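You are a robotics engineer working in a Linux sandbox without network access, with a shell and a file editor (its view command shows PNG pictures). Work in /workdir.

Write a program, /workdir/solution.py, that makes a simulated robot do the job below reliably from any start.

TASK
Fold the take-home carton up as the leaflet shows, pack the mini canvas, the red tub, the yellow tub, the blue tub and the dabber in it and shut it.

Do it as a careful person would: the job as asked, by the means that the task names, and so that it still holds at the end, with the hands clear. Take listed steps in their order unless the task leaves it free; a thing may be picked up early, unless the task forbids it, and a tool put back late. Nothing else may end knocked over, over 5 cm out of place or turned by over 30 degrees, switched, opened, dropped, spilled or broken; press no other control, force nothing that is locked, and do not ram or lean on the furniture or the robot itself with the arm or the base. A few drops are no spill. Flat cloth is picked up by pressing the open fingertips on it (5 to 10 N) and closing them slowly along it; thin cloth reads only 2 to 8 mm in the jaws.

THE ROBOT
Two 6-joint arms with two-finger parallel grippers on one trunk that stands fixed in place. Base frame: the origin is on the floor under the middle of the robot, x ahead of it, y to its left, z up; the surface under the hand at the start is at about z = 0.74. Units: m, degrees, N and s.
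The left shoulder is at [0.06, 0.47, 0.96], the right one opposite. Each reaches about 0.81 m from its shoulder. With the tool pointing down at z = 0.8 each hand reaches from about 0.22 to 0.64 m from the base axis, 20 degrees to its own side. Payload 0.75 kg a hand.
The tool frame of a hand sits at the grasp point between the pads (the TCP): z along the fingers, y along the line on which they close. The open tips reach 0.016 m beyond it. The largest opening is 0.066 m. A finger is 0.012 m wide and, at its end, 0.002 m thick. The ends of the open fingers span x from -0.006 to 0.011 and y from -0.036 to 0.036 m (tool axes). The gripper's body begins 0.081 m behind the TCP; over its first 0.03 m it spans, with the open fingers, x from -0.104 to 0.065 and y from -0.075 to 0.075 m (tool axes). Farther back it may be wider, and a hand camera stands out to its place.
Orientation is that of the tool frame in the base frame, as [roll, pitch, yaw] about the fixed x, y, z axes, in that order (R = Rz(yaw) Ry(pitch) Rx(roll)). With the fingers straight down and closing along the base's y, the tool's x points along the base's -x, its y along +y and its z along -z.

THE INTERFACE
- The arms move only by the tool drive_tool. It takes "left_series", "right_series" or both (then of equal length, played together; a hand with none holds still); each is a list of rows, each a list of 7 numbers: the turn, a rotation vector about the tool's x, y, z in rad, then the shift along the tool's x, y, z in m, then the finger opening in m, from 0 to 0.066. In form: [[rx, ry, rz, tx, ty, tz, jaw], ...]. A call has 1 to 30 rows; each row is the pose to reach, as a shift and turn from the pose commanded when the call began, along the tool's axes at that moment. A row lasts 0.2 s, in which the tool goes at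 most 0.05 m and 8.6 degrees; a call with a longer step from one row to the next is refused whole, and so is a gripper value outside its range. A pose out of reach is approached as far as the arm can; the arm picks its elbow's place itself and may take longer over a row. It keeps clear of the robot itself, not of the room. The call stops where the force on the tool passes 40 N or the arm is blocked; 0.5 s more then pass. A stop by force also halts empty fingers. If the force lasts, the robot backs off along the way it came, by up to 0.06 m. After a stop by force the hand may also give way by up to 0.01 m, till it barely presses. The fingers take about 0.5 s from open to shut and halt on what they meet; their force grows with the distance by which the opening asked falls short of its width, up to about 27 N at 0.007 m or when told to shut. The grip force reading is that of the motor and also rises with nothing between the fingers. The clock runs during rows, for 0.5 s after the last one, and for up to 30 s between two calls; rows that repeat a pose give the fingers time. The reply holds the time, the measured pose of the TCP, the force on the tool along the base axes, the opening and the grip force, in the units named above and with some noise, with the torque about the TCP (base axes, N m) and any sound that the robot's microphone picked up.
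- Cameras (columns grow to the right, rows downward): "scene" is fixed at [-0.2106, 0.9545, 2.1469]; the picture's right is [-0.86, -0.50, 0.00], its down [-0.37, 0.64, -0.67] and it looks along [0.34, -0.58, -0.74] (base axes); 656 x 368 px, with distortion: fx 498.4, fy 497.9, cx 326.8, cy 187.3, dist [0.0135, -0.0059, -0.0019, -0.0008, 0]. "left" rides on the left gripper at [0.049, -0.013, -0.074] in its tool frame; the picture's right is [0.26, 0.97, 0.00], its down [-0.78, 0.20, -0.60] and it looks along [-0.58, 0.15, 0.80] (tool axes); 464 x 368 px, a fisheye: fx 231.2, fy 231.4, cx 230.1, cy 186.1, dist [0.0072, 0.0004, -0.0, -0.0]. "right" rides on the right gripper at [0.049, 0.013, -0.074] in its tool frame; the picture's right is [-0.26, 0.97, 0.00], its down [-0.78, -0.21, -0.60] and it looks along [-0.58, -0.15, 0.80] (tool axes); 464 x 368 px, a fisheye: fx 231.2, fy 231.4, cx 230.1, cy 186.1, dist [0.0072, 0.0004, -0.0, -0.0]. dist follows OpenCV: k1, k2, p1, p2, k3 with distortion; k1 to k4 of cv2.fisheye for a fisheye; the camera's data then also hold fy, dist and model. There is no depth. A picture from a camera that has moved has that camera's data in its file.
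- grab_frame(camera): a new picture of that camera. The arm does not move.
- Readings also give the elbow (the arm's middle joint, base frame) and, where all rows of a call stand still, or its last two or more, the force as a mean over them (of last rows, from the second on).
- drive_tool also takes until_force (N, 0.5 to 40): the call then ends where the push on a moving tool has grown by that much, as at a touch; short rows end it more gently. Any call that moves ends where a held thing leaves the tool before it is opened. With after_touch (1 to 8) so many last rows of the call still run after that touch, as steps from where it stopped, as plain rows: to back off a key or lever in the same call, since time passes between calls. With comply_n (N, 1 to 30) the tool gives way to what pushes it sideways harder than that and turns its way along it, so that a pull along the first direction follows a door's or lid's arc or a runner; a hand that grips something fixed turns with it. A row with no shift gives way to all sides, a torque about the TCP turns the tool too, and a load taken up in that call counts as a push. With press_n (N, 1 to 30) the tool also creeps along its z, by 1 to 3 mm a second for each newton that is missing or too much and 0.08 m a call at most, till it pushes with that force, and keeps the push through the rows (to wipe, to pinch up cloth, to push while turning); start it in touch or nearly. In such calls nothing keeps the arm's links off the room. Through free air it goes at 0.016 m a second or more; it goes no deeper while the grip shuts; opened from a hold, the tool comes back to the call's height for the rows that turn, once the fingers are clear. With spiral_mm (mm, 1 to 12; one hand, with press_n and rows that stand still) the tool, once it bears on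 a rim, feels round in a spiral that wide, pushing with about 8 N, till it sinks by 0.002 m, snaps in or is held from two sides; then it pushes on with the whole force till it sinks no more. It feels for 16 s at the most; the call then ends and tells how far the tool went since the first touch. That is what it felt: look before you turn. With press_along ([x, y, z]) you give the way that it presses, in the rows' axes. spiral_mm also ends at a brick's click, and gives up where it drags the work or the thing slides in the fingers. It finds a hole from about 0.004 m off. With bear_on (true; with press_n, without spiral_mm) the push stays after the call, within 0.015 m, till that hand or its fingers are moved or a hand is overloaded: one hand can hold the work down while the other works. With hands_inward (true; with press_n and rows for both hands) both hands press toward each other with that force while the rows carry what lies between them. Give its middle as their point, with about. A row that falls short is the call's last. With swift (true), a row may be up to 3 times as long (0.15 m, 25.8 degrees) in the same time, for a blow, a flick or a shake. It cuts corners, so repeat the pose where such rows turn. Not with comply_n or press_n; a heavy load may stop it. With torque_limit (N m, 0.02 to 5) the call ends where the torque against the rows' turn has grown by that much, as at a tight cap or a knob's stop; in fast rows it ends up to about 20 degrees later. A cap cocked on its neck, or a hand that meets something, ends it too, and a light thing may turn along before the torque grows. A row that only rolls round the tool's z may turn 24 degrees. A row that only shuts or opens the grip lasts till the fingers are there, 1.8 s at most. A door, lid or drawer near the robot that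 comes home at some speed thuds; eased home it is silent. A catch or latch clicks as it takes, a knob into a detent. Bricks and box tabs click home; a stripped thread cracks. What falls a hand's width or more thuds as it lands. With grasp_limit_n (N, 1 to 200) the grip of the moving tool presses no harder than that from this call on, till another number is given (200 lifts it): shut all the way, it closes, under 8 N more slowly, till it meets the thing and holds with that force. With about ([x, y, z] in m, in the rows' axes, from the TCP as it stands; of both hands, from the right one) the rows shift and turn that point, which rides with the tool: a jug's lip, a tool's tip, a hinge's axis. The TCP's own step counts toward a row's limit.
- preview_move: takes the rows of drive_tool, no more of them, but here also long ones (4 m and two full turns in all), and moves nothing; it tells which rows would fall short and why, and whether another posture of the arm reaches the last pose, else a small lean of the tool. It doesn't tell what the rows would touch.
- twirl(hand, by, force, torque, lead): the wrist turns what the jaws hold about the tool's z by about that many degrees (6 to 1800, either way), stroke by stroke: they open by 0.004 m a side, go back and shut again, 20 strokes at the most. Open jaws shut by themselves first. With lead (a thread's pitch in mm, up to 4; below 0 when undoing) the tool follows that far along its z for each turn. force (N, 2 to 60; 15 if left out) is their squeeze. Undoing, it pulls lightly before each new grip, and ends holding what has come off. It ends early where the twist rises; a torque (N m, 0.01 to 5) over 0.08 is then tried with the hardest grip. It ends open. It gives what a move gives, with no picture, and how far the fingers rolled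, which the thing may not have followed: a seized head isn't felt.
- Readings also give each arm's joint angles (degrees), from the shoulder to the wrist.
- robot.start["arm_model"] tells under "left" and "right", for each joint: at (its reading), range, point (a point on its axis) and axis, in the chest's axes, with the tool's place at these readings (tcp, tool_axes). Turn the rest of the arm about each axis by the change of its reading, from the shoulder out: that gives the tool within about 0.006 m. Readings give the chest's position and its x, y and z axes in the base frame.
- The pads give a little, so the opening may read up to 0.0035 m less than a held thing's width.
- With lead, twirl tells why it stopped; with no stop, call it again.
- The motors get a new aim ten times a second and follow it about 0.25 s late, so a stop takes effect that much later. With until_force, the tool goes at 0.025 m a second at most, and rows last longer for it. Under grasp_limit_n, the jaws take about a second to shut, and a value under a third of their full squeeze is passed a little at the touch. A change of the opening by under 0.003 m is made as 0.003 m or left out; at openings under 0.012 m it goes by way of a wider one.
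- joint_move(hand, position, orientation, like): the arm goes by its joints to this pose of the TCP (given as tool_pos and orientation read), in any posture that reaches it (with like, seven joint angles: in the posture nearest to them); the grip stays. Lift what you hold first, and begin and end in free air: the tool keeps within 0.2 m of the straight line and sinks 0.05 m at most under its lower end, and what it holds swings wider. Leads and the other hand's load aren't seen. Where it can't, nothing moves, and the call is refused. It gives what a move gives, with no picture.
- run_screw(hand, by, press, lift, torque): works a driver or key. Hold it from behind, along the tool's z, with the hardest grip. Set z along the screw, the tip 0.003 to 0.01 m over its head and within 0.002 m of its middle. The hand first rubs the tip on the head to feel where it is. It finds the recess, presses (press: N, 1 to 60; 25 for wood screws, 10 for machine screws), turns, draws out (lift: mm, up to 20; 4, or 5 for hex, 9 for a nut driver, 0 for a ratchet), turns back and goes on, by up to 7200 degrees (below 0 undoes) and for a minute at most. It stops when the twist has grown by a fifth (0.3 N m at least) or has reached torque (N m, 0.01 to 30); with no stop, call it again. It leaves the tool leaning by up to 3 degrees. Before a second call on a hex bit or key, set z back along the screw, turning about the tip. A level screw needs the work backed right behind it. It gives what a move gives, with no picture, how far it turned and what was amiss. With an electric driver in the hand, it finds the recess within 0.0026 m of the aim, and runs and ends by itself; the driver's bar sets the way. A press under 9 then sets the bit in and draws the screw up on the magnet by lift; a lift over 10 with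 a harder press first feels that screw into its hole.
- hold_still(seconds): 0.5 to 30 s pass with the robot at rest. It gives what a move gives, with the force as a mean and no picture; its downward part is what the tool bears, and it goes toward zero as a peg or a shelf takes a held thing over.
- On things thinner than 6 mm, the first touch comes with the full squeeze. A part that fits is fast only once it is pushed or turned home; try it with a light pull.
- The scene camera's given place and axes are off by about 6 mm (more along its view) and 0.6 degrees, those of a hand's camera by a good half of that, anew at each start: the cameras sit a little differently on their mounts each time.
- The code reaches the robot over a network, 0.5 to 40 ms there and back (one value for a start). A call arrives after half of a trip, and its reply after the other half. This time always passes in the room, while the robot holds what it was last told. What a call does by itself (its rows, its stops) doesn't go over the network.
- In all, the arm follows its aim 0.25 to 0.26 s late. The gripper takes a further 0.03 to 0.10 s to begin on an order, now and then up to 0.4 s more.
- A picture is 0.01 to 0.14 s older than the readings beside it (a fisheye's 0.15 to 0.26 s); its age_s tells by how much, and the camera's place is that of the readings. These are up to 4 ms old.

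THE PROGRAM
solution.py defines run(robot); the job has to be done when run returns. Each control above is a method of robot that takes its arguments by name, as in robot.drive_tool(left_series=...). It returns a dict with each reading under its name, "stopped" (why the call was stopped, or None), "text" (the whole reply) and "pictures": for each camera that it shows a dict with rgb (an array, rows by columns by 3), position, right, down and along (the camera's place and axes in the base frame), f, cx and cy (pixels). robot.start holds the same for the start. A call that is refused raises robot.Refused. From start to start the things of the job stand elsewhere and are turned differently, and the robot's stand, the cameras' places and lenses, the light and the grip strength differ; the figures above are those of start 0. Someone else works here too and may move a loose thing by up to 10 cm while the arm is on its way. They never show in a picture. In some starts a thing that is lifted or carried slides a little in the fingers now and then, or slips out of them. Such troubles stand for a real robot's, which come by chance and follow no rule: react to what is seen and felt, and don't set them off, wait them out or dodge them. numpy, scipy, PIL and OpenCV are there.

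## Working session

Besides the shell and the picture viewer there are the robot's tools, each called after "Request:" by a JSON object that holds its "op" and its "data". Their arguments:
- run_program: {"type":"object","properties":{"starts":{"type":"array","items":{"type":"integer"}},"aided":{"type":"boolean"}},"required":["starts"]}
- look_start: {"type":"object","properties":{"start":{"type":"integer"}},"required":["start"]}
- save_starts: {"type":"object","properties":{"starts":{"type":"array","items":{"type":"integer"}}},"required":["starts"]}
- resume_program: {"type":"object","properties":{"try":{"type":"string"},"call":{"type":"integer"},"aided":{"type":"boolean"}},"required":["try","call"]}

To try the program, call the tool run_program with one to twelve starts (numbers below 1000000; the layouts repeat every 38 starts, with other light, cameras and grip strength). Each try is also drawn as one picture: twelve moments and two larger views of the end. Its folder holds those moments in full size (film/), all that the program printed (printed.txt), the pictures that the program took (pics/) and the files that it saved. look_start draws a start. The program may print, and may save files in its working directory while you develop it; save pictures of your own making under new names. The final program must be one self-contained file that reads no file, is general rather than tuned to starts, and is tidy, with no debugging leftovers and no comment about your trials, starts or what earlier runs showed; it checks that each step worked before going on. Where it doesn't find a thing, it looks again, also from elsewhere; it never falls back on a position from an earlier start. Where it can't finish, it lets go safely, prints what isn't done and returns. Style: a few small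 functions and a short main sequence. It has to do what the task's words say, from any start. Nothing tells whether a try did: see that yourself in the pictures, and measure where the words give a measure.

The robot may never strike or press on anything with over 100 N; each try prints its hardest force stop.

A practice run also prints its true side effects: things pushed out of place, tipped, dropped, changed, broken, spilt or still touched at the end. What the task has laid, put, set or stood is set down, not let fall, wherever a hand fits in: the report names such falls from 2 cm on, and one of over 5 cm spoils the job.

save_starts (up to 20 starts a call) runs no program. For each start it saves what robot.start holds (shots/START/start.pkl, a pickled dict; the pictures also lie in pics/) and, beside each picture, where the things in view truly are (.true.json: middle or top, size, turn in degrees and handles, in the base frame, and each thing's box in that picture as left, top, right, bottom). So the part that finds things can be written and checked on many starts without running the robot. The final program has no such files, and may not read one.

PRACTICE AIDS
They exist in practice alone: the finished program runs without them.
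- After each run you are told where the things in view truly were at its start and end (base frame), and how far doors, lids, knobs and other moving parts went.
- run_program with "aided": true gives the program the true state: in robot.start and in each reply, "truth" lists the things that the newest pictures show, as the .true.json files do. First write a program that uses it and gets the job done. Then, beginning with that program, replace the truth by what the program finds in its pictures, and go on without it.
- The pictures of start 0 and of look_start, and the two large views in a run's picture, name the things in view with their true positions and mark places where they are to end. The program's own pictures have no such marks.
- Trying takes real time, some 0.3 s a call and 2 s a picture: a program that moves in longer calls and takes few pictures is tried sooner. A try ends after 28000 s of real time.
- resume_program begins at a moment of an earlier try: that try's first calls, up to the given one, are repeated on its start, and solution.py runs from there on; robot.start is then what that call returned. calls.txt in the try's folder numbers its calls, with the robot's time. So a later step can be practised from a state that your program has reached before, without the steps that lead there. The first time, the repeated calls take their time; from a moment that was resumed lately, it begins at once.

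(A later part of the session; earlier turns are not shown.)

```bash
cd /workdir; mkdir -p dev; cat > dev/core0.py <<'EOF'
import numpy as np, pickle, cv2
from scipy.spatial.transform import Rotation as Rot

HANDS = ('left', 'right')
def unit(v):
    v = np.asarray(v, float); return v / np.linalg.norm(v)
def rot(axis, deg): return Rot.from_rotvec(unit(axis) * np.radians(deg)).as_matrix()
def pose(R, p):
    T = np.eye(4); T[:3, :3] = R; T[:3, 3] = p; return T
def inv(T): return pose(T[:3, :3].T, -T[:3, :3].T @ T[:3, 3])
def apply(T, p): return np.asarray(p) @ T[:3, :3].T + T[:3, 3]
def aim(z, y):
    z = unit(z); y = unit(np.asarray(y, float) - z * np.dot(y, z)); return np.column_stack([np.cross(y, z), y, z])
def down(yaw=0, pitch=0, roll=0):
    return rot([0,0,1],yaw) @ rot([0,1,0],-pitch) @ rot([1,0,0],roll) @ np.diag([-1., 1, -1])

class Rig:
    def __init__(s, robot):
        s.r = robot; s.last = robot.start; s.log=[]
        s.cmd = {h: s.read(h) for h in HANDS}
        s.jaw = {h: s.last[h+'_finger_gap'] for h in HANDS}
        s.jaw = {h: 0.066 if j>0.063 else (0.0 if j<0.004 else j) for h,j in s.jaw.items()}
        s.truth={}
        s.note(robot.start)
    def note(s, r):
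        for t in r.get('truth') or []: s.truth[t['name'].replace('take-home ','').replace('carton ','')]=dict(t,clock=s.last['clock'])
    def read(s, h):
        return pose(Rot.from_euler('xyz', s.last[h+'_orientation'], degrees=True).as_matrix(), s.last[h+'_tool_pos'])
    def rows(s,h,path,jaws):
        I=inv(s.cmd[h]); out=[]
        for T,j in zip(path,jaws):
            D=I@T; out.append([float(x) for x in [*Rot.from_matrix(D[:3,:3]).as_rotvec(),*D[:3,3],j]])
        return out
    def play(s,paths,jaws=None,quiet=False,**kw):
        jaws=jaws or {}
        n=len(next(iter(paths.values())))
        J={h:(np.broadcast_to(jaws.get(h,s.jaw[h]),(n,))) for h in paths}
        for i in range(0,n,30):
            s.last=s.r.drive_tool(**{h+'_series':s.rows(h,P[i:i+30],J[h][i:i+30]) for h,P in paths.items()},**kw)
            s.note(s.last)
            for h,P in paths.items():
                s.cmd[h]=P[i:i+30][-1]; s.jaw[h]=float(J[h][i:i+30][-1])
            extra=[l for l in s.last['text'].split('\n') if ':' not in l or not l.split(':')[0].startswith(('left','right','clock','chest'))]
            if extra: print('   !!',extra)
            if s.last['stopped']:
                for h in paths: s.cmd[h]=s.read(h)
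                break
        if not quiet:
            for h in paths:
                print(f"t={s.last['clock']:.1f}",h,'cmd',(paths[h][-1][:3,3]*1000).round(1),'err',((s.read(h)-paths[h][-1])[:3,3]*1000).round(1),'F',s.last[h+'_wrist_force'],'gap',s.last[h+'_finger_gap'],s.last['stopped'] or '')
        return s.last
    def line(s,A,B,v=0.035,w=7):
        rv=Rot.from_matrix(A[:3,:3].T@B[:3,:3]).as_rotvec(); d=B[:3,3]-A[:3,3]
        n=int(max(1,np.ceil(np.linalg.norm(d)/v),np.ceil(np.degrees(np.linalg.norm(rv))/w)))
        return [pose(A[:3,:3]@Rot.from_rotvec(rv*k/n).as_matrix(),A[:3,3]+d*k/n) for k in range(1,n+1)]
    def go(s,h,p=None,R=None,jaw=None,v=0.035,**kw):
        A=s.cmd[h]; B=pose(A[:3,:3] if R is None else R, A[:3,3] if p is None else p)
        return s.play({h:s.line(A,B,v)},None if jaw is None else {h:jaw},**kw)
    def snap(s,cam,tag=''):
        r=s.r.grab_frame(camera=cam); s.note(r)
        P=r['pictures'][cam]
        s.log.append(dict(tag=tag,cam=cam,pic=P,read={k:v for k,v in s.last.items() if k not in('pictures','text')},truth=r.get('truth')))
        pickle.dump(s.log,open('log.pkl','wb'))
        return P
    def angles(s):
        return {k:t['now'] for k,t in s.truth.items() if 'now' in t and t['clock']==s.last['clock']}
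EOF
cat > dev/e1.py <<'EOF'
def run(robot):
    g=Rig(robot)
    g.go('left',[0.3,0.35,1.0],down())
    g.go('right',[0.56,-0.17,1.0],down(25,25))
    g.snap('right','leaf1')
    g.go('right',[0.61,-0.12,0.97],down(25,30))
    g.snap('right','leaf2')
    g.go('right',[0.60,-0.14,0.9],down(15,30))
    g.snap('right','leaf3')
    g.go('right',[0.45,-0.25,1.0],down(20,0))
    for i,(p,R) in enumerate([([0.44,-0.27,0.9],down(20,-15)),([0.40,-0.3,0.85],down(60,0)),([0.38,-0.13,0.88],down(20,-10)),([0.42,-0.36,0.83],down(110,-10))]):
        g.go('right',p,R,jaw=0.066 if i!=1 else 0.0); g.go('right'); g.snap('right',f'top{i}')
    g.go('right',[0.35,-0.3,0.95],down(0,0))
    for i,(p,R) in enumerate([([0.35,0.05,0.9],down(20,-15)),([0.38,0.13,0.85],down(-60,-10))]):
        g.go('left',p,R); g.go('left'); g.snap('left',f'ltop{i}')
    g.go('left',[0.55,0.12,0.95],down(0,30))
    g.go('left',[0.62,0.11,0.96],down(-10,45)); g.snap('left','leaf4')
    # look at the right gripper from the left camera
    g.go('left',[0.33,0.05,0.95],down(-90,45))
    g.go('right',[0.35,-0.13,0.9],down(0,0)); g.snap('left','gx')
    g.go('right',[0.35,-0.13,0.9],down(90,0)); g.snap('left','gy')
    g.go('right',jaw=0.0); g.go('right');g.snap('left','gyc'); g.snap('right','closed')
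    g.go('right',[0.35,-0.13,0.9],down(0,0));g.snap('left','gxc')
    g.go('left',jaw=0.0); g.go('left');g.snap('left','closed')
EOF
cat dev/core0.py dev/e1.py > solution.py
```

```text
(no output)
```

Request:
{"op": "run_program", "data": {"starts": [0]}}

```text
start 0: the program ran to its end; ended at 49 s after 44 calls; force stops 0; side effects: none; picture: runs/003_start0/film.png
truly, at the start (base frame, m): take-home carton middle [0.484, -0.184, 0.741], turned 19.0 degrees; mini canvas middle [0.512, -0.541, 0.754], turned -134.0 degrees; take-home carton inside top [0.483, -0.182, 0.743], turned 19.0 degrees; red tub middle [0.449, 0.401, 0.756], turned -155.0 degrees; yellow tub middle [0.479, 0.336, 0.756], turned -115.0 degrees; blue tub middle [0.51, 0.27, 0.756], turned -75.0 degrees; dabber middle [0.433, -0.458, 0.754], turned -44.0 degrees; take-home carton left side middle [0.374, -0.221, 0.741], turned to 0.0 degrees (shut 90.0, open 0.0); take-home carton left front ear middle [0.413, -0.337, 0.741], turned to -0.0 degrees (shut 90.0, open 0.0); take-home carton front wall middle [0.522, -0.298, 0.741], turned to -0.0 degrees (shut 90.0, open 0.0); take-home carton left lid wing middle [0.307, 0.01, 0.741], turned to 0.0 degrees (shut 90.0, open 0.0); take-home carton wall top middle [0.531, -0.324, 0.741], turned to -0.0 degrees (shut 90.0, open 0.0); take-home carton left back ear middle [0.336, -0.107, 0.741], turned to 0.0 degrees (shut 90.0, open 0.0); take-home carton inner wall middle [0.539, -0.35, 0.741], turned to 0.0 degrees (shut 90.0, open 0.0); take-home carton lid flap middle [0.373, 0.145, 0.741], turned to 0.0 degrees (shut 90.0, open 0.0); take-home carton lid middle [0.408, 0.04, 0.741], turned to 0.0 degrees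 (shut 90.0, open 0.0)
truly, at the end (base frame, m): take-home carton middle [0.484, -0.184, 0.741], turned 19.0 degrees; mini canvas middle [0.512, -0.541, 0.754], turned -134.0 degrees; take-home carton inside top [0.483, -0.182, 0.743], turned 19.0 degrees; red tub middle [0.449, 0.401, 0.756], turned -155.0 degrees; yellow tub middle [0.479, 0.336, 0.756], turned -115.0 degrees; blue tub middle [0.51, 0.27, 0.756], turned -75.0 degrees; dabber middle [0.433, -0.458, 0.754], turned -44.0 degrees; take-home carton left back ear middle [0.336, -0.107, 0.741], turned to 0.0 degrees (shut 90.0, open 0.0); take-home carton left side middle [0.374, -0.221, 0.741], turned to 0.0 degrees (shut 90.0, open 0.0); take-home carton back wall middle [0.445, -0.069, 0.741], turned to -0.0 degrees (shut 90.0, open 0.0); take-home carton left lid wing middle [0.307, 0.01, 0.741], turned to 0.0 degrees (shut 90.0, open 0.0); take-home carton lid middle [0.408, 0.04, 0.741], turned to 0.0 degrees (shut 90.0, open 0.0); take-home carton lid flap middle [0.373, 0.145, 0.741], turned to 0.0 degrees (shut 90.0, open 0.0); take-home carton right lid wing middle [0.507, 0.077, 0.741], turned to 0.0 degrees (shut 90.0, open 0.0); take-home carton left front ear middle [0.413, -0.337, 0.741], turned to -0.0 degrees (shut 90.0, open 0.0); take-home carton right back ear middle [0.555, -0.033, 0.741], turned to 0.0 degrees (shut 90.0, open 0.0)
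truly, parts that move: take-home carton left side turns from 90 (shut) to 0 (open) degrees: 0 at the start, 0 to 0 on the way, 0 at the end; take-home carton left front ear turns from 90 (shut) to 0 (open) degrees: -0 at the start, -0 to -0 on the way, -0 at the end; take-home carton front wall turns from 90 (shut) to 0 (open) degrees: -0 at the start, -0 to -0 on the way, -0 at the end; take-home carton left lid wing turns from 90 (shut) to 0 (open) degrees: 0 at the start, 0 to 0 on the way, 0 at the end; take-home carton wall top turns from 90 (shut) to 0 (open) degrees: -0 at the start, -0 to -0 on the way, -0 at the end; take-home carton left back ear turns from 90 (shut) to 0 (open) degrees: 0 at the start, 0 to 0 on the way, 0 at the end; take-home carton inner wall turns from 90 (shut) to 0 (open) degrees: 0 at the start, 0 to 0 on the way, 0 at the end; take-home carton lid flap turns from 90 (shut) to 0 (open) degrees: 0 at the start, 0 to 0 on the way, 0 at the end
t=2.4 left cmd [ 300.  350. 1000.] err [-1.4 -4.3 -0.2] F [4.9, -3.0, 1.7] gap 0.066 
t=4.1 right cmd [ 560. -170. 1000.] err [-5.   0.1 -2.7] F [-10.8, -6.3, -3.2] gap 0.066 
t=5.3 right cmd [ 610. -120.  970.] err [ 1.1 -1.7 -2.9] F [-14.8, -10.4, -3.0] gap 0.066 
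t=6.5 right cmd [ 600. -140.  900.] err [  1.8  -1.1 -12.7] F [13.3, 8.9, -1.6] gap 0.066 
t=8.4 right cmd [ 450. -250. 1000.] err [ 2.   3.1 -5.6] F [7.9, 6.1, 1.9] gap 0.066 
t=9.6 right cmd [ 440. -270.  900.] err [-0.2  2.5  3.2] F [1.3, 2.0, 2.5] gap 0.066 
t=10.3 right cmd [ 440. -270.  900.] err [0.  2.4 2.1] F [1.6, 1.6, 3.2] gap 0.066 
t=12.3 right cmd [ 400. -300.  850.] err [ 1.1  4.2 -3.7] F [7.6, 4.7, -2.5] gap 0.0 
t=13.0 right cmd [ 400. -300.  850.] err [ 0.8  4.  -3.8] F [7.5, 4.1, -1.6] gap 0.0 
t=14.9 right cmd [ 380. -130.  880.] err [ 1.1 -3.9 -1. ] F [-8.8, -8.3, -0.6] gap 0.0655 
t=15.6 right cmd [ 380. -130.  880.] err [ 0.6 -3.6 -1.2] F [-7.9, -9.0, -1.7] gap 0.0655 
t=18.8 right cmd [ 420. -360.  830.] err [ 1.9  4.8 -4. ] F [7.2, 4.1, -3.1] gap 0.0655 
t=19.5 right cmd [ 420. -360.  830.] err [ 1.8  4.7 -4.1] F [7.2, 5.4, -2.5] gap 0.0655 
t=23.3 right cmd [ 350. -300.  950.] err [ 0.5 -3.1 -4.7] F [1.2, -0.7, -3.7] gap 0.0655 
t=25.9 left cmd [350.  50. 900.] err [0.9 4.3 1.9] F [-6.7, 8.9, -0.5] gap 0.066 
t=26.6 left cmd [350.  50. 900.] err [1.4 3.9 1.6] F [-7.3, 9.9, -1.2] gap 0.066 
t=29.6 left cmd [380. 130. 850.] err [-4.  -3.1 -6.5] F [7.5, -9.0, -3.8] gap 0.066 
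t=30.3 left cmd [380. 130. 850.] err [-3.8 -2.9 -6.4] F [7.1, -8.5, -2.1] gap 0.066 
t=33.1 left cmd [550. 120. 950.] err [-3.9 -2.7 -2.2] F [-9.6, 8.6, -0.6] gap 0.066 
t=34.3 left cmd [620. 110. 960.] err [-3.4 -1.1 -2.3] F [-10.3, 7.9, -0.1] gap 0.066 
t=37.4 left cmd [330.  50. 950.] err [ 4.7  0.1 -3.7] F [7.3, -6.2, -1.6] gap 0.066 
t=39.1 right cmd [ 350. -130.  900.] err [ 0.2 -3.3  1.8] F [-5.9, -7.5, -1.5] gap 0.0655 
t=42.3 right cmd [ 350. -130.  900.] err [ 0.9 -1.6  0.7] F [-5.5, -5.6, -0.8] gap 0.0655 
t=43.5 right cmd [ 350. -130.  900.] err [ 1.2 -1.2  0.7] F [-2.6, -2.5, -0.3] gap 0.0 
t=44.2 right cmd [ 350. -130.  900.] err [ 1.2 -1.1  0.7] F [-2.2, -2.4, 0.2] gap 0.0 
t=47.4 right cmd [ 350. -130.  900.] err [ 1.1 -1.3  0.8] F [-2.1, -4.6, -0.8] gap 0.0 
t=48.6 left cmd [330.  50. 950.] err [ 3.   0.6 -3.2] F [5.5, -4.8, -1.1] gap 0.0 
t=49.3 left cmd [330.  50. 950.] err [ 2.9  0.6 -3.2] F [5.1, -4.8, -0.6] gap 0.0
```

```bash
cd /workdir; ls runs/003_start0 runs/003_start0/pics | tr '\n' ' '; cat > scratch/lv.py <<'EOF'
#!/usr/bin/env python3
import sys,cv2,numpy as np,pickle,glob
# usage: lv.py run scale cols tags...
run,sc,cols=sys.argv[1],float(sys.argv[2]),int(sys.argv[3])
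run=sorted(glob.glob(f'/workdir/runs/{run}*'))[-1]
L=pickle.load(open(run+'/log.pkl','rb'))
tags=sys.argv[4:]
ims=[]
for i,e in enumerate(L):
    if tags and e['tag'] not in tags and str(i) not in tags: continue
    im=e['pic']['rgb'][:,:,::-1].copy()
    if e['cam']!='scene': im=cv2.rotate(im,cv2.ROTATE_180)
    im=cv2.resize(im,None,fx=sc,fy=sc,interpolation=cv2.INTER_CUBIC if sc>=1 else cv2.INTER_AREA)
    cv2.putText(im,f"{i} {e['cam']} {e['tag']}",(4,14),0,0.5,(0,255,255),1)
    ims.append(im)
H=max(i.shape[0] for i in ims);W=max(i.shape[1] for i in ims)
ims=[np.pad(i,((0,H-i.shape[0]),(0,W-i.shape[1]),(0,0))) for i in ims]
while len(ims)%cols: ims.append(np.zeros((H,W,3),np.uint8))
cv2.imwrite('/workdir/scratch/a.png',np.vstack([np.hstack(ims[i:i+cols]) for i in range(0,len(ims),cols)]))
EOF
python3 scratch/lv.py 003 1.8 2 leaf1 leaf2 leaf3 leaf4; cp scratch/a.png scratch/b.png; python3 scratch/lv.py 003 1.2 3 gx gy gyc gxc closed
```

```text
runs/003_start0: calls.txt film film.png log.pkl pics printed.txt solution.py  runs/003_start0/pics: 000_left.json 000_left.png 000_right.json 000_right.png 000_scene.json 000_scene.png 003_right.json 003_right.png 006_right.json 006_right.png 008_right.json 008_right.png 013_right.json 013_right.png 016_right.json 016_right.png 020_right.json 020_right.png 023_right.json 023_right.png 028_left.json 028_left.png 032_left.json 032_left.png 035_left.json 035_left.png 039_left.json 039_left.png 041_left.json 041_left.png 045_left.json 045_left.png 046_right.json 046_right.png 048_left.json 048_left.png 052_left.json 052_left.png 
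```

View /workdir/scratch/b.png

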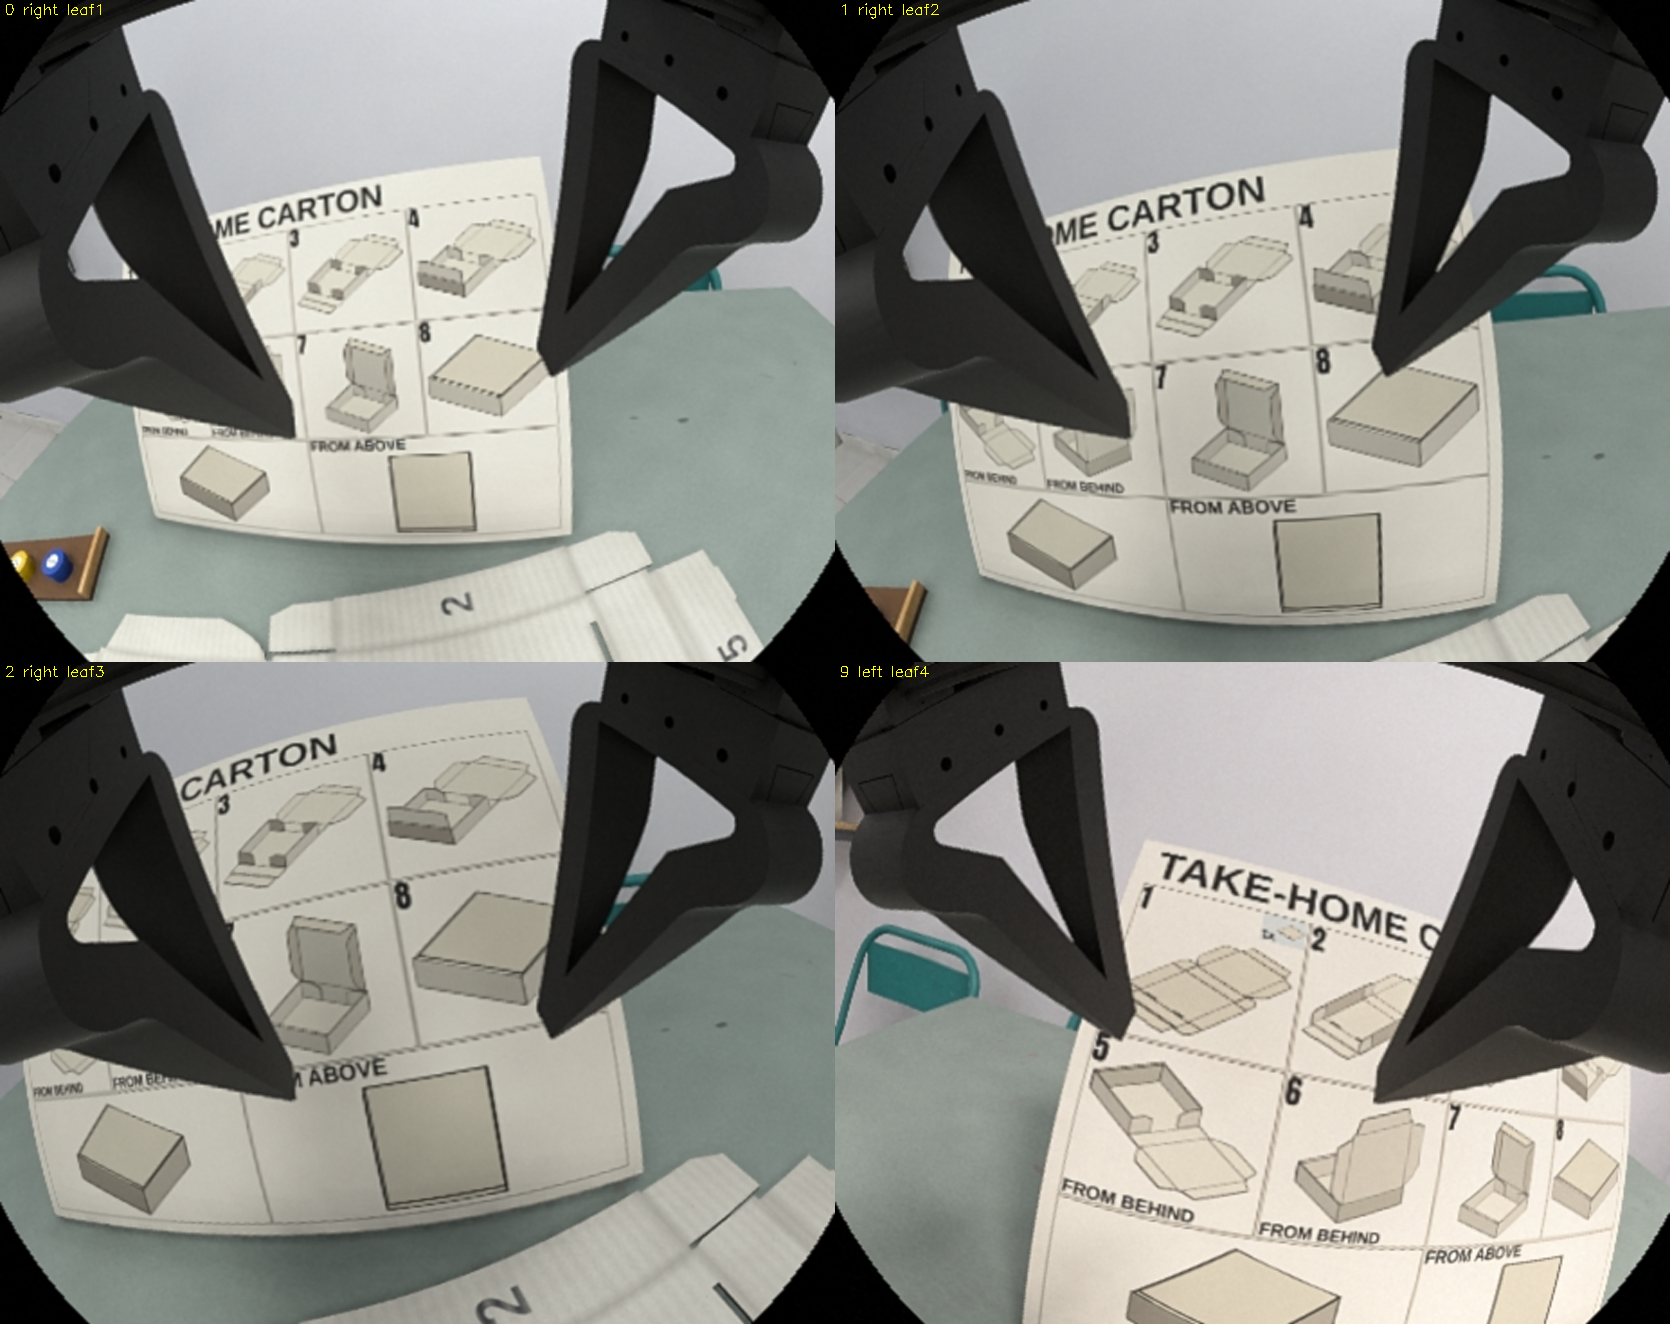

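View /workdir/scratch/a.png

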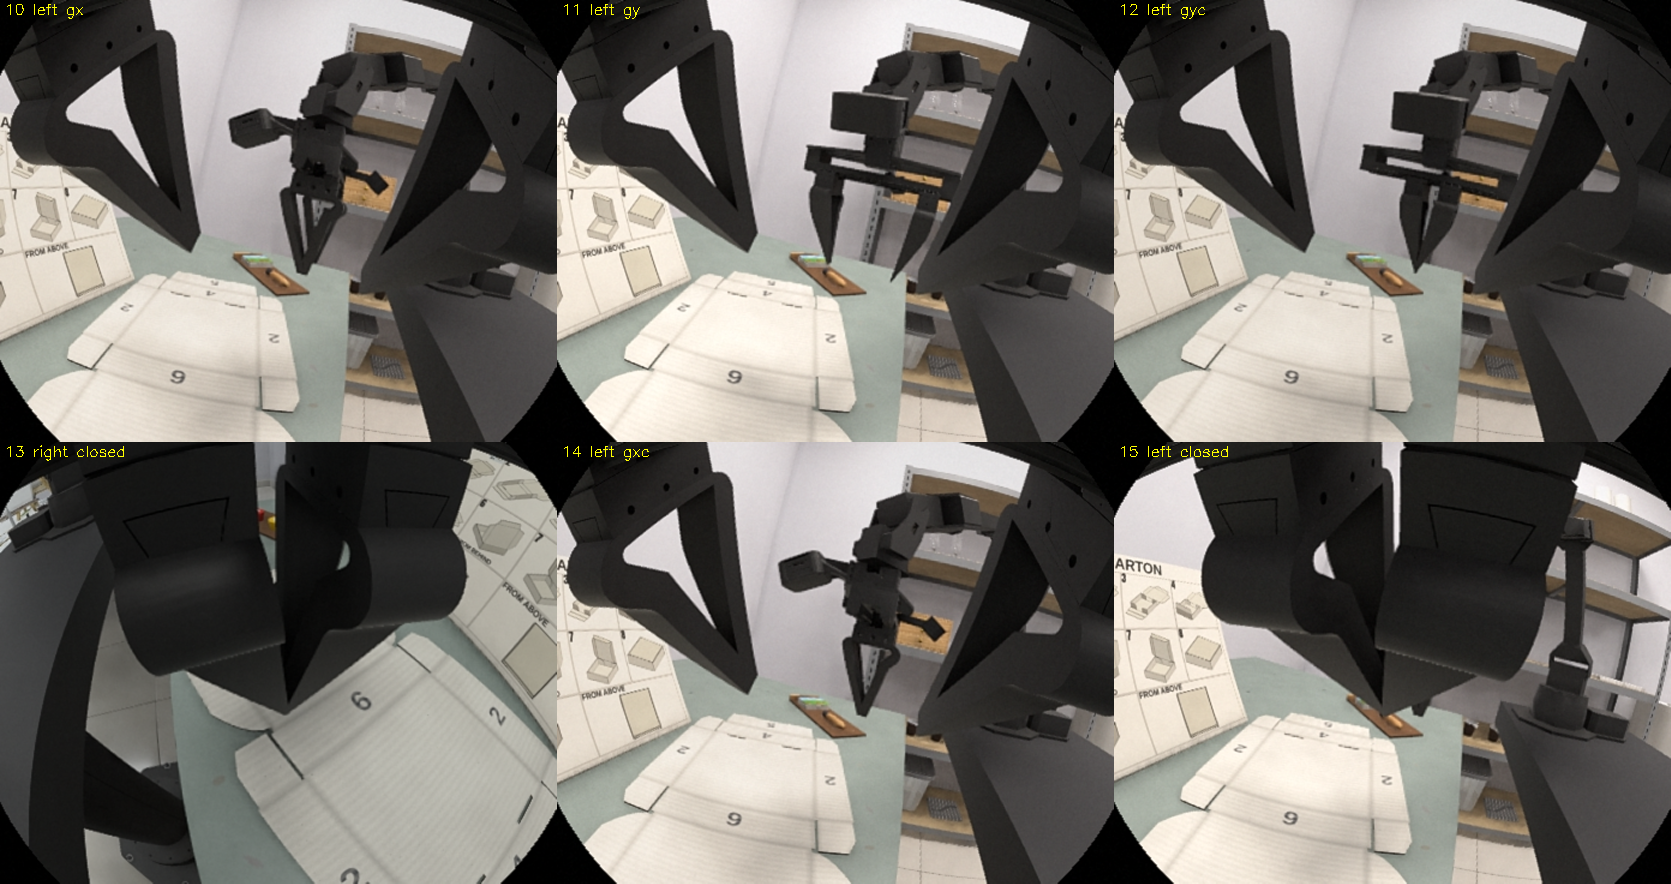

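```bash
cd /workdir; cat > dev/cam0.py <<'EOF'
class Cam:
    """A picture with its lens and its place (camera to base)."""
    def __init__(s, pic):
        s.rgb = pic['rgb']; s.fish = pic.get('model') == 'fisheye'
        s.f = np.array([pic['f'], pic.get('fy', pic['f'])]); s.c = np.array([pic['cx'], pic['cy']])
        s.k = np.zeros(5); d = np.asarray(pic.get('dist', []), float); s.k[:len(d)] = d
        R = np.column_stack([pic['right'], pic['down'], pic['along']])
        s.T = pose(Rot.from_matrix(R).as_matrix(), pic['position'])
    def lens(s, q):
        q = np.asarray(q, float); k = s.k
        if s.fish:
            r = np.hypot(q[..., 0], q[..., 1]) + 1e-12; t = np.arctan2(r, q[..., 2]); t2 = t * t
            xy = q[..., :2] * (t * (1 + t2 * (k[0] + t2 * (k[1] + t2 * (k[2] + t2 * k[3])))) / r)[..., None]
        else:
            z = np.maximum(q[..., 2], 1e-3); x, y = q[..., 0] / z, q[..., 1] / z; r2 = np.minimum(x * x + y * y, 3)
            g = 1 + r2 * (k[0] + r2 * (k[1] + r2 * k[4]))
            xy = np.stack([x * g + 2 * k[2] * x * y + k[3] * (r2 + 2 * x * x), y * g + k[2] * (r2 + 2 * y * y) + 2 * k[3] * x * y], -1)
        return xy * s.f + s.c
    def project(s, p, T=None):
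        return s.lens(apply(inv(s.T if T is None else T), p))
    def ray(s, uv):
        xy = (np.asarray(uv, float) - s.c) / s.f; g = xy.copy()
        for _ in range(8):
            if s.fish:
                t = np.linalg.norm(g, axis=-1, keepdims=True) + 1e-12
                q = np.concatenate([g / t * np.sin(t), np.cos(t)], -1)
            else: q = np.concatenate([g, np.ones_like(g[..., :1])], -1)
            g = g + xy - (s.lens(q) - s.c) / s.f
        return q / np.linalg.norm(q, axis=-1, keepdims=True)
    def on_plane(s, uv, z, T=None):
        T = s.T if T is None else T; d = s.ray(uv) @ T[:3, :3].T
        return T[:3, 3] + d * ((z - T[2, 3]) / d[..., 2])[..., None]
EOF
cat > scratch/rect.py <<'EOF'
exec(open('/workdir/dev/core0.py').read()); exec(open('/workdir/dev/cam0.py').read())
import sys
L=pickle.load(open('runs/003_start0/log.pkl','rb'))
C=pose(rot([0,0,1],18.8),[0.484,-0.184,0.74])
S=2.0
u=np.arange(-170,170,1/S); v=np.arange(-230,400,1/S)
U,V=np.meshgrid(u,v,indexing='ij')
ims=[]
for i in [3,7]:
    c=Cam(L[i]['pic'])
    P=apply(C,np.stack([U/1000,V/1000,0*U+0.003],-1))
    m=c.project(P).astype(np.float32)
    ims.append(cv2.remap(c.rgb[:,:,::-1],m[...,0],m[...,1],cv2.INTER_CUBIC))
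cv2.imwrite('scratch/a.png',np.vstack(ims))
EOF
python3 scratch/rect.py
```

```text
(no output)
```

View /workdir/scratch/a.png

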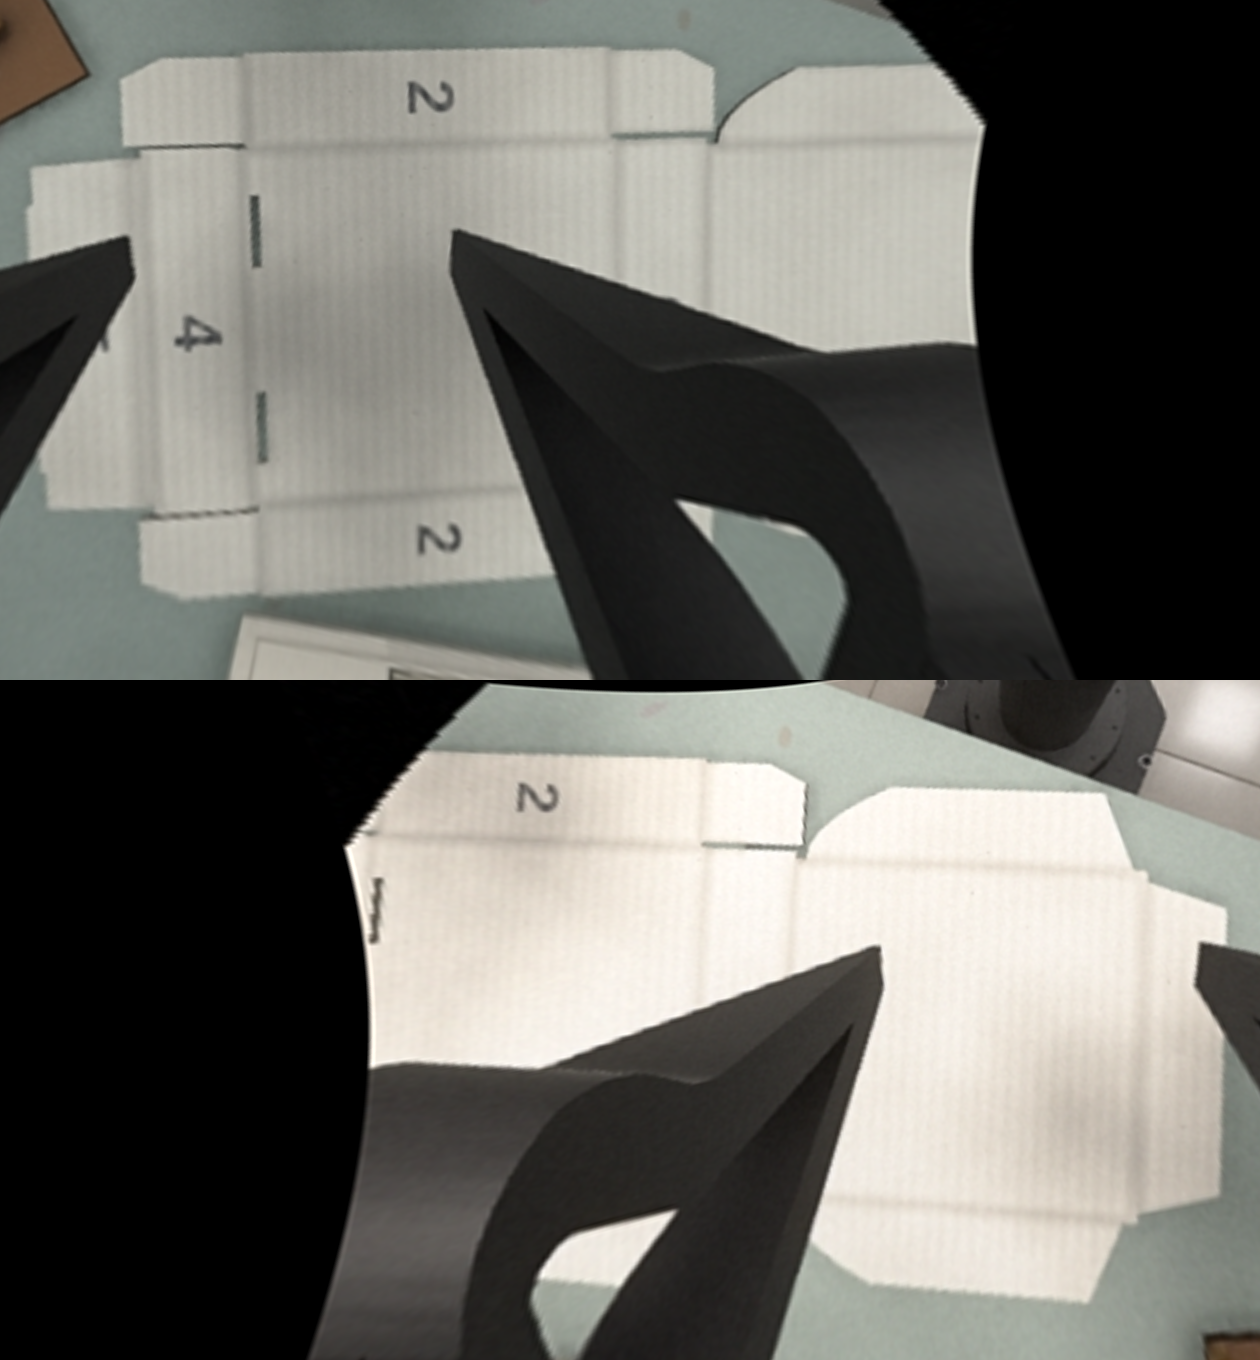

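```bash
cd /workdir; cat > dev/model0.py <<'EOF'
from scipy import ndimage
TABLE_Z = 0.74
CARD = 0.0028
def _mirror(half): return half + [(-u, v) for u, v in half[::-1]]
def _blank():
    """name: (parent, point on the crease, crease axis, outline), in mm on the flat blank."""
    P = {'base': (None, (0, 0), (1, 0), _mirror([(91.5, -96.5), (91.5, 96.5)])),
         'front': ('base', (0, -96.5), (-1, 0), _mirror([(91.5, -144.7), (91.5, -96.5)])),
         'top': ('front', (0, -144.7), (-1, 0), _mirror([(87, -151.5), (87, -144.7)])),
         'inner': ('top', (0, -151.5), (-1, 0), _mirror([(33, -196.2), (34, -198.7), (65, -198.7), (66, -196.2), (86, -196.2), (87, -151.5)])),
         'back': ('base', (0, 96.5), (1, 0), _mirror([(91.5, 96.5), (91.5, 144.5)])),
         'lid': ('back', (0, 144.5), (1, 0), _mirror([(86.7, 144.5), (86.7, 327.7)])),
         'flap': ('lid', (0, 327.7), (1, 0), _mirror([(81, 327.7), (71, 366.5)]))}
    for n, s in (('L', -1), ('R', 1)):
        f = lambda pts: [(s * u, v) for u, v in pts][::s]
        P['side' + n] = ('base', (s * 91.5, 0), (0, -s), f([(91.5, -93.3), (140, -93.3), (140, 93.3), (91.5, 93.3)]))
        P['fear' + n] = ('side' + n, (0, -93.3), (-1, 0), f([(93.5, -152), (128, -152), (138.5, -133), (138.5, -93.3), (93.5, -93.3)]))
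        P['bear' + n] = ('side' + n, (0, 93.3), (1, 0), f([(93.5, 93.3), (138.5, 93.3), (138.5, 129), (128, 147), (93.5, 147)]))
        P['wing' + n] = ('lid', (s * 86.7, 0), (0, -s), f([(86.7, 149), (97, 152), (107, 160), (117, 173), (124.5, 191), (124.5, 305), (86.7, 320)]))
    return {n: (p, np.array([*h, 0]) / 1000 + [0, 0, CARD / 2], np.array([*a, 0.]), np.array(o) / 1000) for n, (p, h, a, o) in P.items()}
PANELS = _blank()
SLOTS = [np.array([(s * 32, -91.9), (s * 67, -91.9), (s * 67, -87.5), (s * 32, -87.5)][::s]) / 1000 for s in (-1, 1)]

def fold(angles):
    """Each panel's place in the carton's frame at these crease angles."""
    F = {'base': np.eye(4)}
    for n, (parent, h, axis, _) in PANELS.items():
        if parent:
            R = rot(axis, angles.get(n, 0.)); F[n] = F[parent] @ pose(R, h - R @ h)
    return F

def inside(poly, q):
    a, b = poly, np.roll(poly, -1, 0); x, y = q[:, :1], q[:, 1:2]
    cross = ((a[:, 1] > y) != (b[:, 1] > y)) & (x < (b[:, 0] - a[:, 0]) * (y - a[:, 1]) / (b[:, 1] - a[:, 1] + 1e-12) + a[:, 0])
    return cross.sum(1) % 2 == 1

def rim_points(step=0.004):
    """Points on the blank's cut outline: panel, place, outward normal."""
    out = []
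    for n, (_, _, _, o) in PANELS.items():
        for a, b in zip(o, np.roll(o, -1, 0)):
            L = np.linalg.norm(b - a); d = (b - a) / L; k = int(L / step)
            for t in (np.arange(k) + .5) / max(k, 1):
                out.append((n, a + (b - a) * t, np.array([d[1], -d[0]])))
    names, p, nrm = (np.array(x) for x in zip(*out))
    gap = np.ones(len(p))
    for off in (0.006, 0.001):
        for _, _, _, o in PANELS.values(): gap[inside(o, p + off * nrm)] = off
    return names, p, nrm, gap
EOF
cat > scratch/flatfit.py <<'EOF'
for f in ['core0','cam0','model0']: exec(open(f'/workdir/dev/{f}.py').read())
NAMES,RP,RN,GAP=rim_points()
def twist(x,c):
    R=Rot.from_rotvec(x[:3]).as_matrix(); return pose(R,c-R@c+x[3:6])
def fit_flat(cam,T0,widths=(30,20,12,7,4,3,2,2),verbose=False):
    """T0: camera in carton frame"""
    g=cam.rgb.astype(np.float32); g=np.log(g[...,0]+8)
    dark=ndimage.binary_dilation(ndimage.binary_opening(cam.rgb.max(2)<85,np.ones((4,4))),iterations=4)
    m=GAP>0.5
    p=np.c_[RP[m],np.full(m.sum(),CARD)]; n3=np.c_[RN[m],np.zeros(m.sum())]; t3=np.cross([0,0,1],n3)
    x=np.zeros(6); c=apply(T0,[0,0,0.08])
    prior=np.array([0.06]*3+[0.015]*3)
    for W in widths:
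        gs=cv2.GaussianBlur(g,(0,0),0.6+W/15)
        T=twist(x,c)@T0
        uv=cam.project(p,T); t=cam.project(p+t3*1e-3,T)-uv; t/=np.linalg.norm(t,axis=1)[:,None]
        n=np.c_[t[:,1],-t[:,0]]; n*=np.sign(((cam.project(p+n3*1e-3,T)-uv)*n).sum(1))[:,None]
        s=np.arange(-W-1,W+1.01,0.5)
        q=(uv[:,None]+n[:,None]*s[None,:,None]).astype(np.float32)
        prof=cv2.remap(gs,q[...,0],q[...,1],cv2.INTER_LINEAR,borderValue=0)
        bad=cv2.remap(dark.astype(np.float32),q[...,0],q[...,1],cv2.INTER_LINEAR,borderValue=1)>0
        e=(prof[:,:-2]-prof[:,2:]); e[bad[:,1:-1]|bad[:,2:]|bad[:,:-2]]=0; e=np.clip(e,0,None); s=s[1:-1]
        ok=~bad[:,len(s)//2+1]
        ee=np.minimum(e,0.15)*np.exp(-0.5*(s/(W*0.8))**2)
        k=(ee+0.01*e).argmax(1); 
        win=np.abs(np.arange(len(s))[None]-k[:,None])<=3
        w2=(e*win)**2; d=(w2*s).sum(1)/(w2.sum(1)+1e-12)
        ok&=e[np.arange(len(k)),k]>0.02
        tgt=uv+n*d[:,None]
        for it in range(4):
            f=lambda x:((cam.project(p,twist(x,c)@T0)-tgt)*n).sum(1)
            r=f(x); J=np.stack([(f(x+1e-5*np.eye(6)[i])-r)/1e-5 for i in range(6)],1)
            sg=max(0.5,W/4); w=ok/(1+(r/sg)**2)**2/sg**2/4
            H=J.T@(J*w[:,None])+np.diag(prior**-2); x=x-np.linalg.solve(H,J.T@(w*r)+x/prior**2)
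    r=f(x)
    return twist(x,c)@T0, dict(n=int((ok&(abs(r)<1)).sum()),vis=int((~bad[:,len(s)//2+1]).sum()),rms=float(np.sqrt(np.mean(r[ok&(abs(r)<1.5)]**2))),cov=np.linalg.inv(H),c=c)
def rectify(c,T,S=3.0,ur=(-150,150),vr=(-210,380)):
    u=np.arange(*ur,1/S); v=np.arange(*vr,1/S); U,V=np.meshgrid(u,v,indexing='ij')
    m=c.project(np.stack([U/1000,V/1000,0*U+CARD],-1),T).astype(np.float32)
    im=cv2.remap(c.rgb[:,:,::-1],m[...,0],m[...,1],cv2.INTER_CUBIC)
    for o in [v[3] for v in PANELS.values()]+SLOTS:
        cv2.polylines(im,[np.round((o[:,::-1]*1000-[vr[0],ur[0]])*S*16).astype(np.int32)],True,(0,0,255),1,cv2.LINE_AA,4)
    return im
if __name__=='__main__':
    L=pickle.load(open('runs/003_start0/log.pkl','rb'))
    C=pose(rot([0,0,1],18.8),[0.484,-0.184,0.74]); ims=[]
    for i in [3,5,6,7,8]:
        c=Cam(L[i]['pic']); T0=inv(C)@c.T
        T,info=fit_flat(c,T0)
        D=C@T@inv(c.T); h=L[i]['cam']; tcp=np.array(L[i]['read'][h+'_tool_pos'])
        print(i,h,info['n'],info['vis'],round(info['rms'],2),np.degrees(Rot.from_matrix(D[:3,:3]).as_rotvec()).round(2),((apply(D,tcp)-tcp)*1000).round(1))
        if i in(3,7): ims.append(rectify(c,T))
    cv2.imwrite('scratch/a.png',np.vstack(ims))
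EOF
python3 scratch/flatfit.py
```

```text
3 right 188 219 0.36 [ 3.83 -1.87 -1.41] [-5.9  3.1 -0.3]
5 right 246 294 0.39 [ 3.96 -0.75 -1.64] [-6.2  2.5  1.2]
6 right 302 354 0.42 [ 3.01 -1.07 -1.8 ] [-3.4  2.2  0.9]
7 left 157 211 0.54 [-4.63  1.47  2.36] [-0.7 -4.9  6.4]
8 left 227 261 0.35 [-3.63  0.44  2.21] [-5.6 -7.1  1.3]
```

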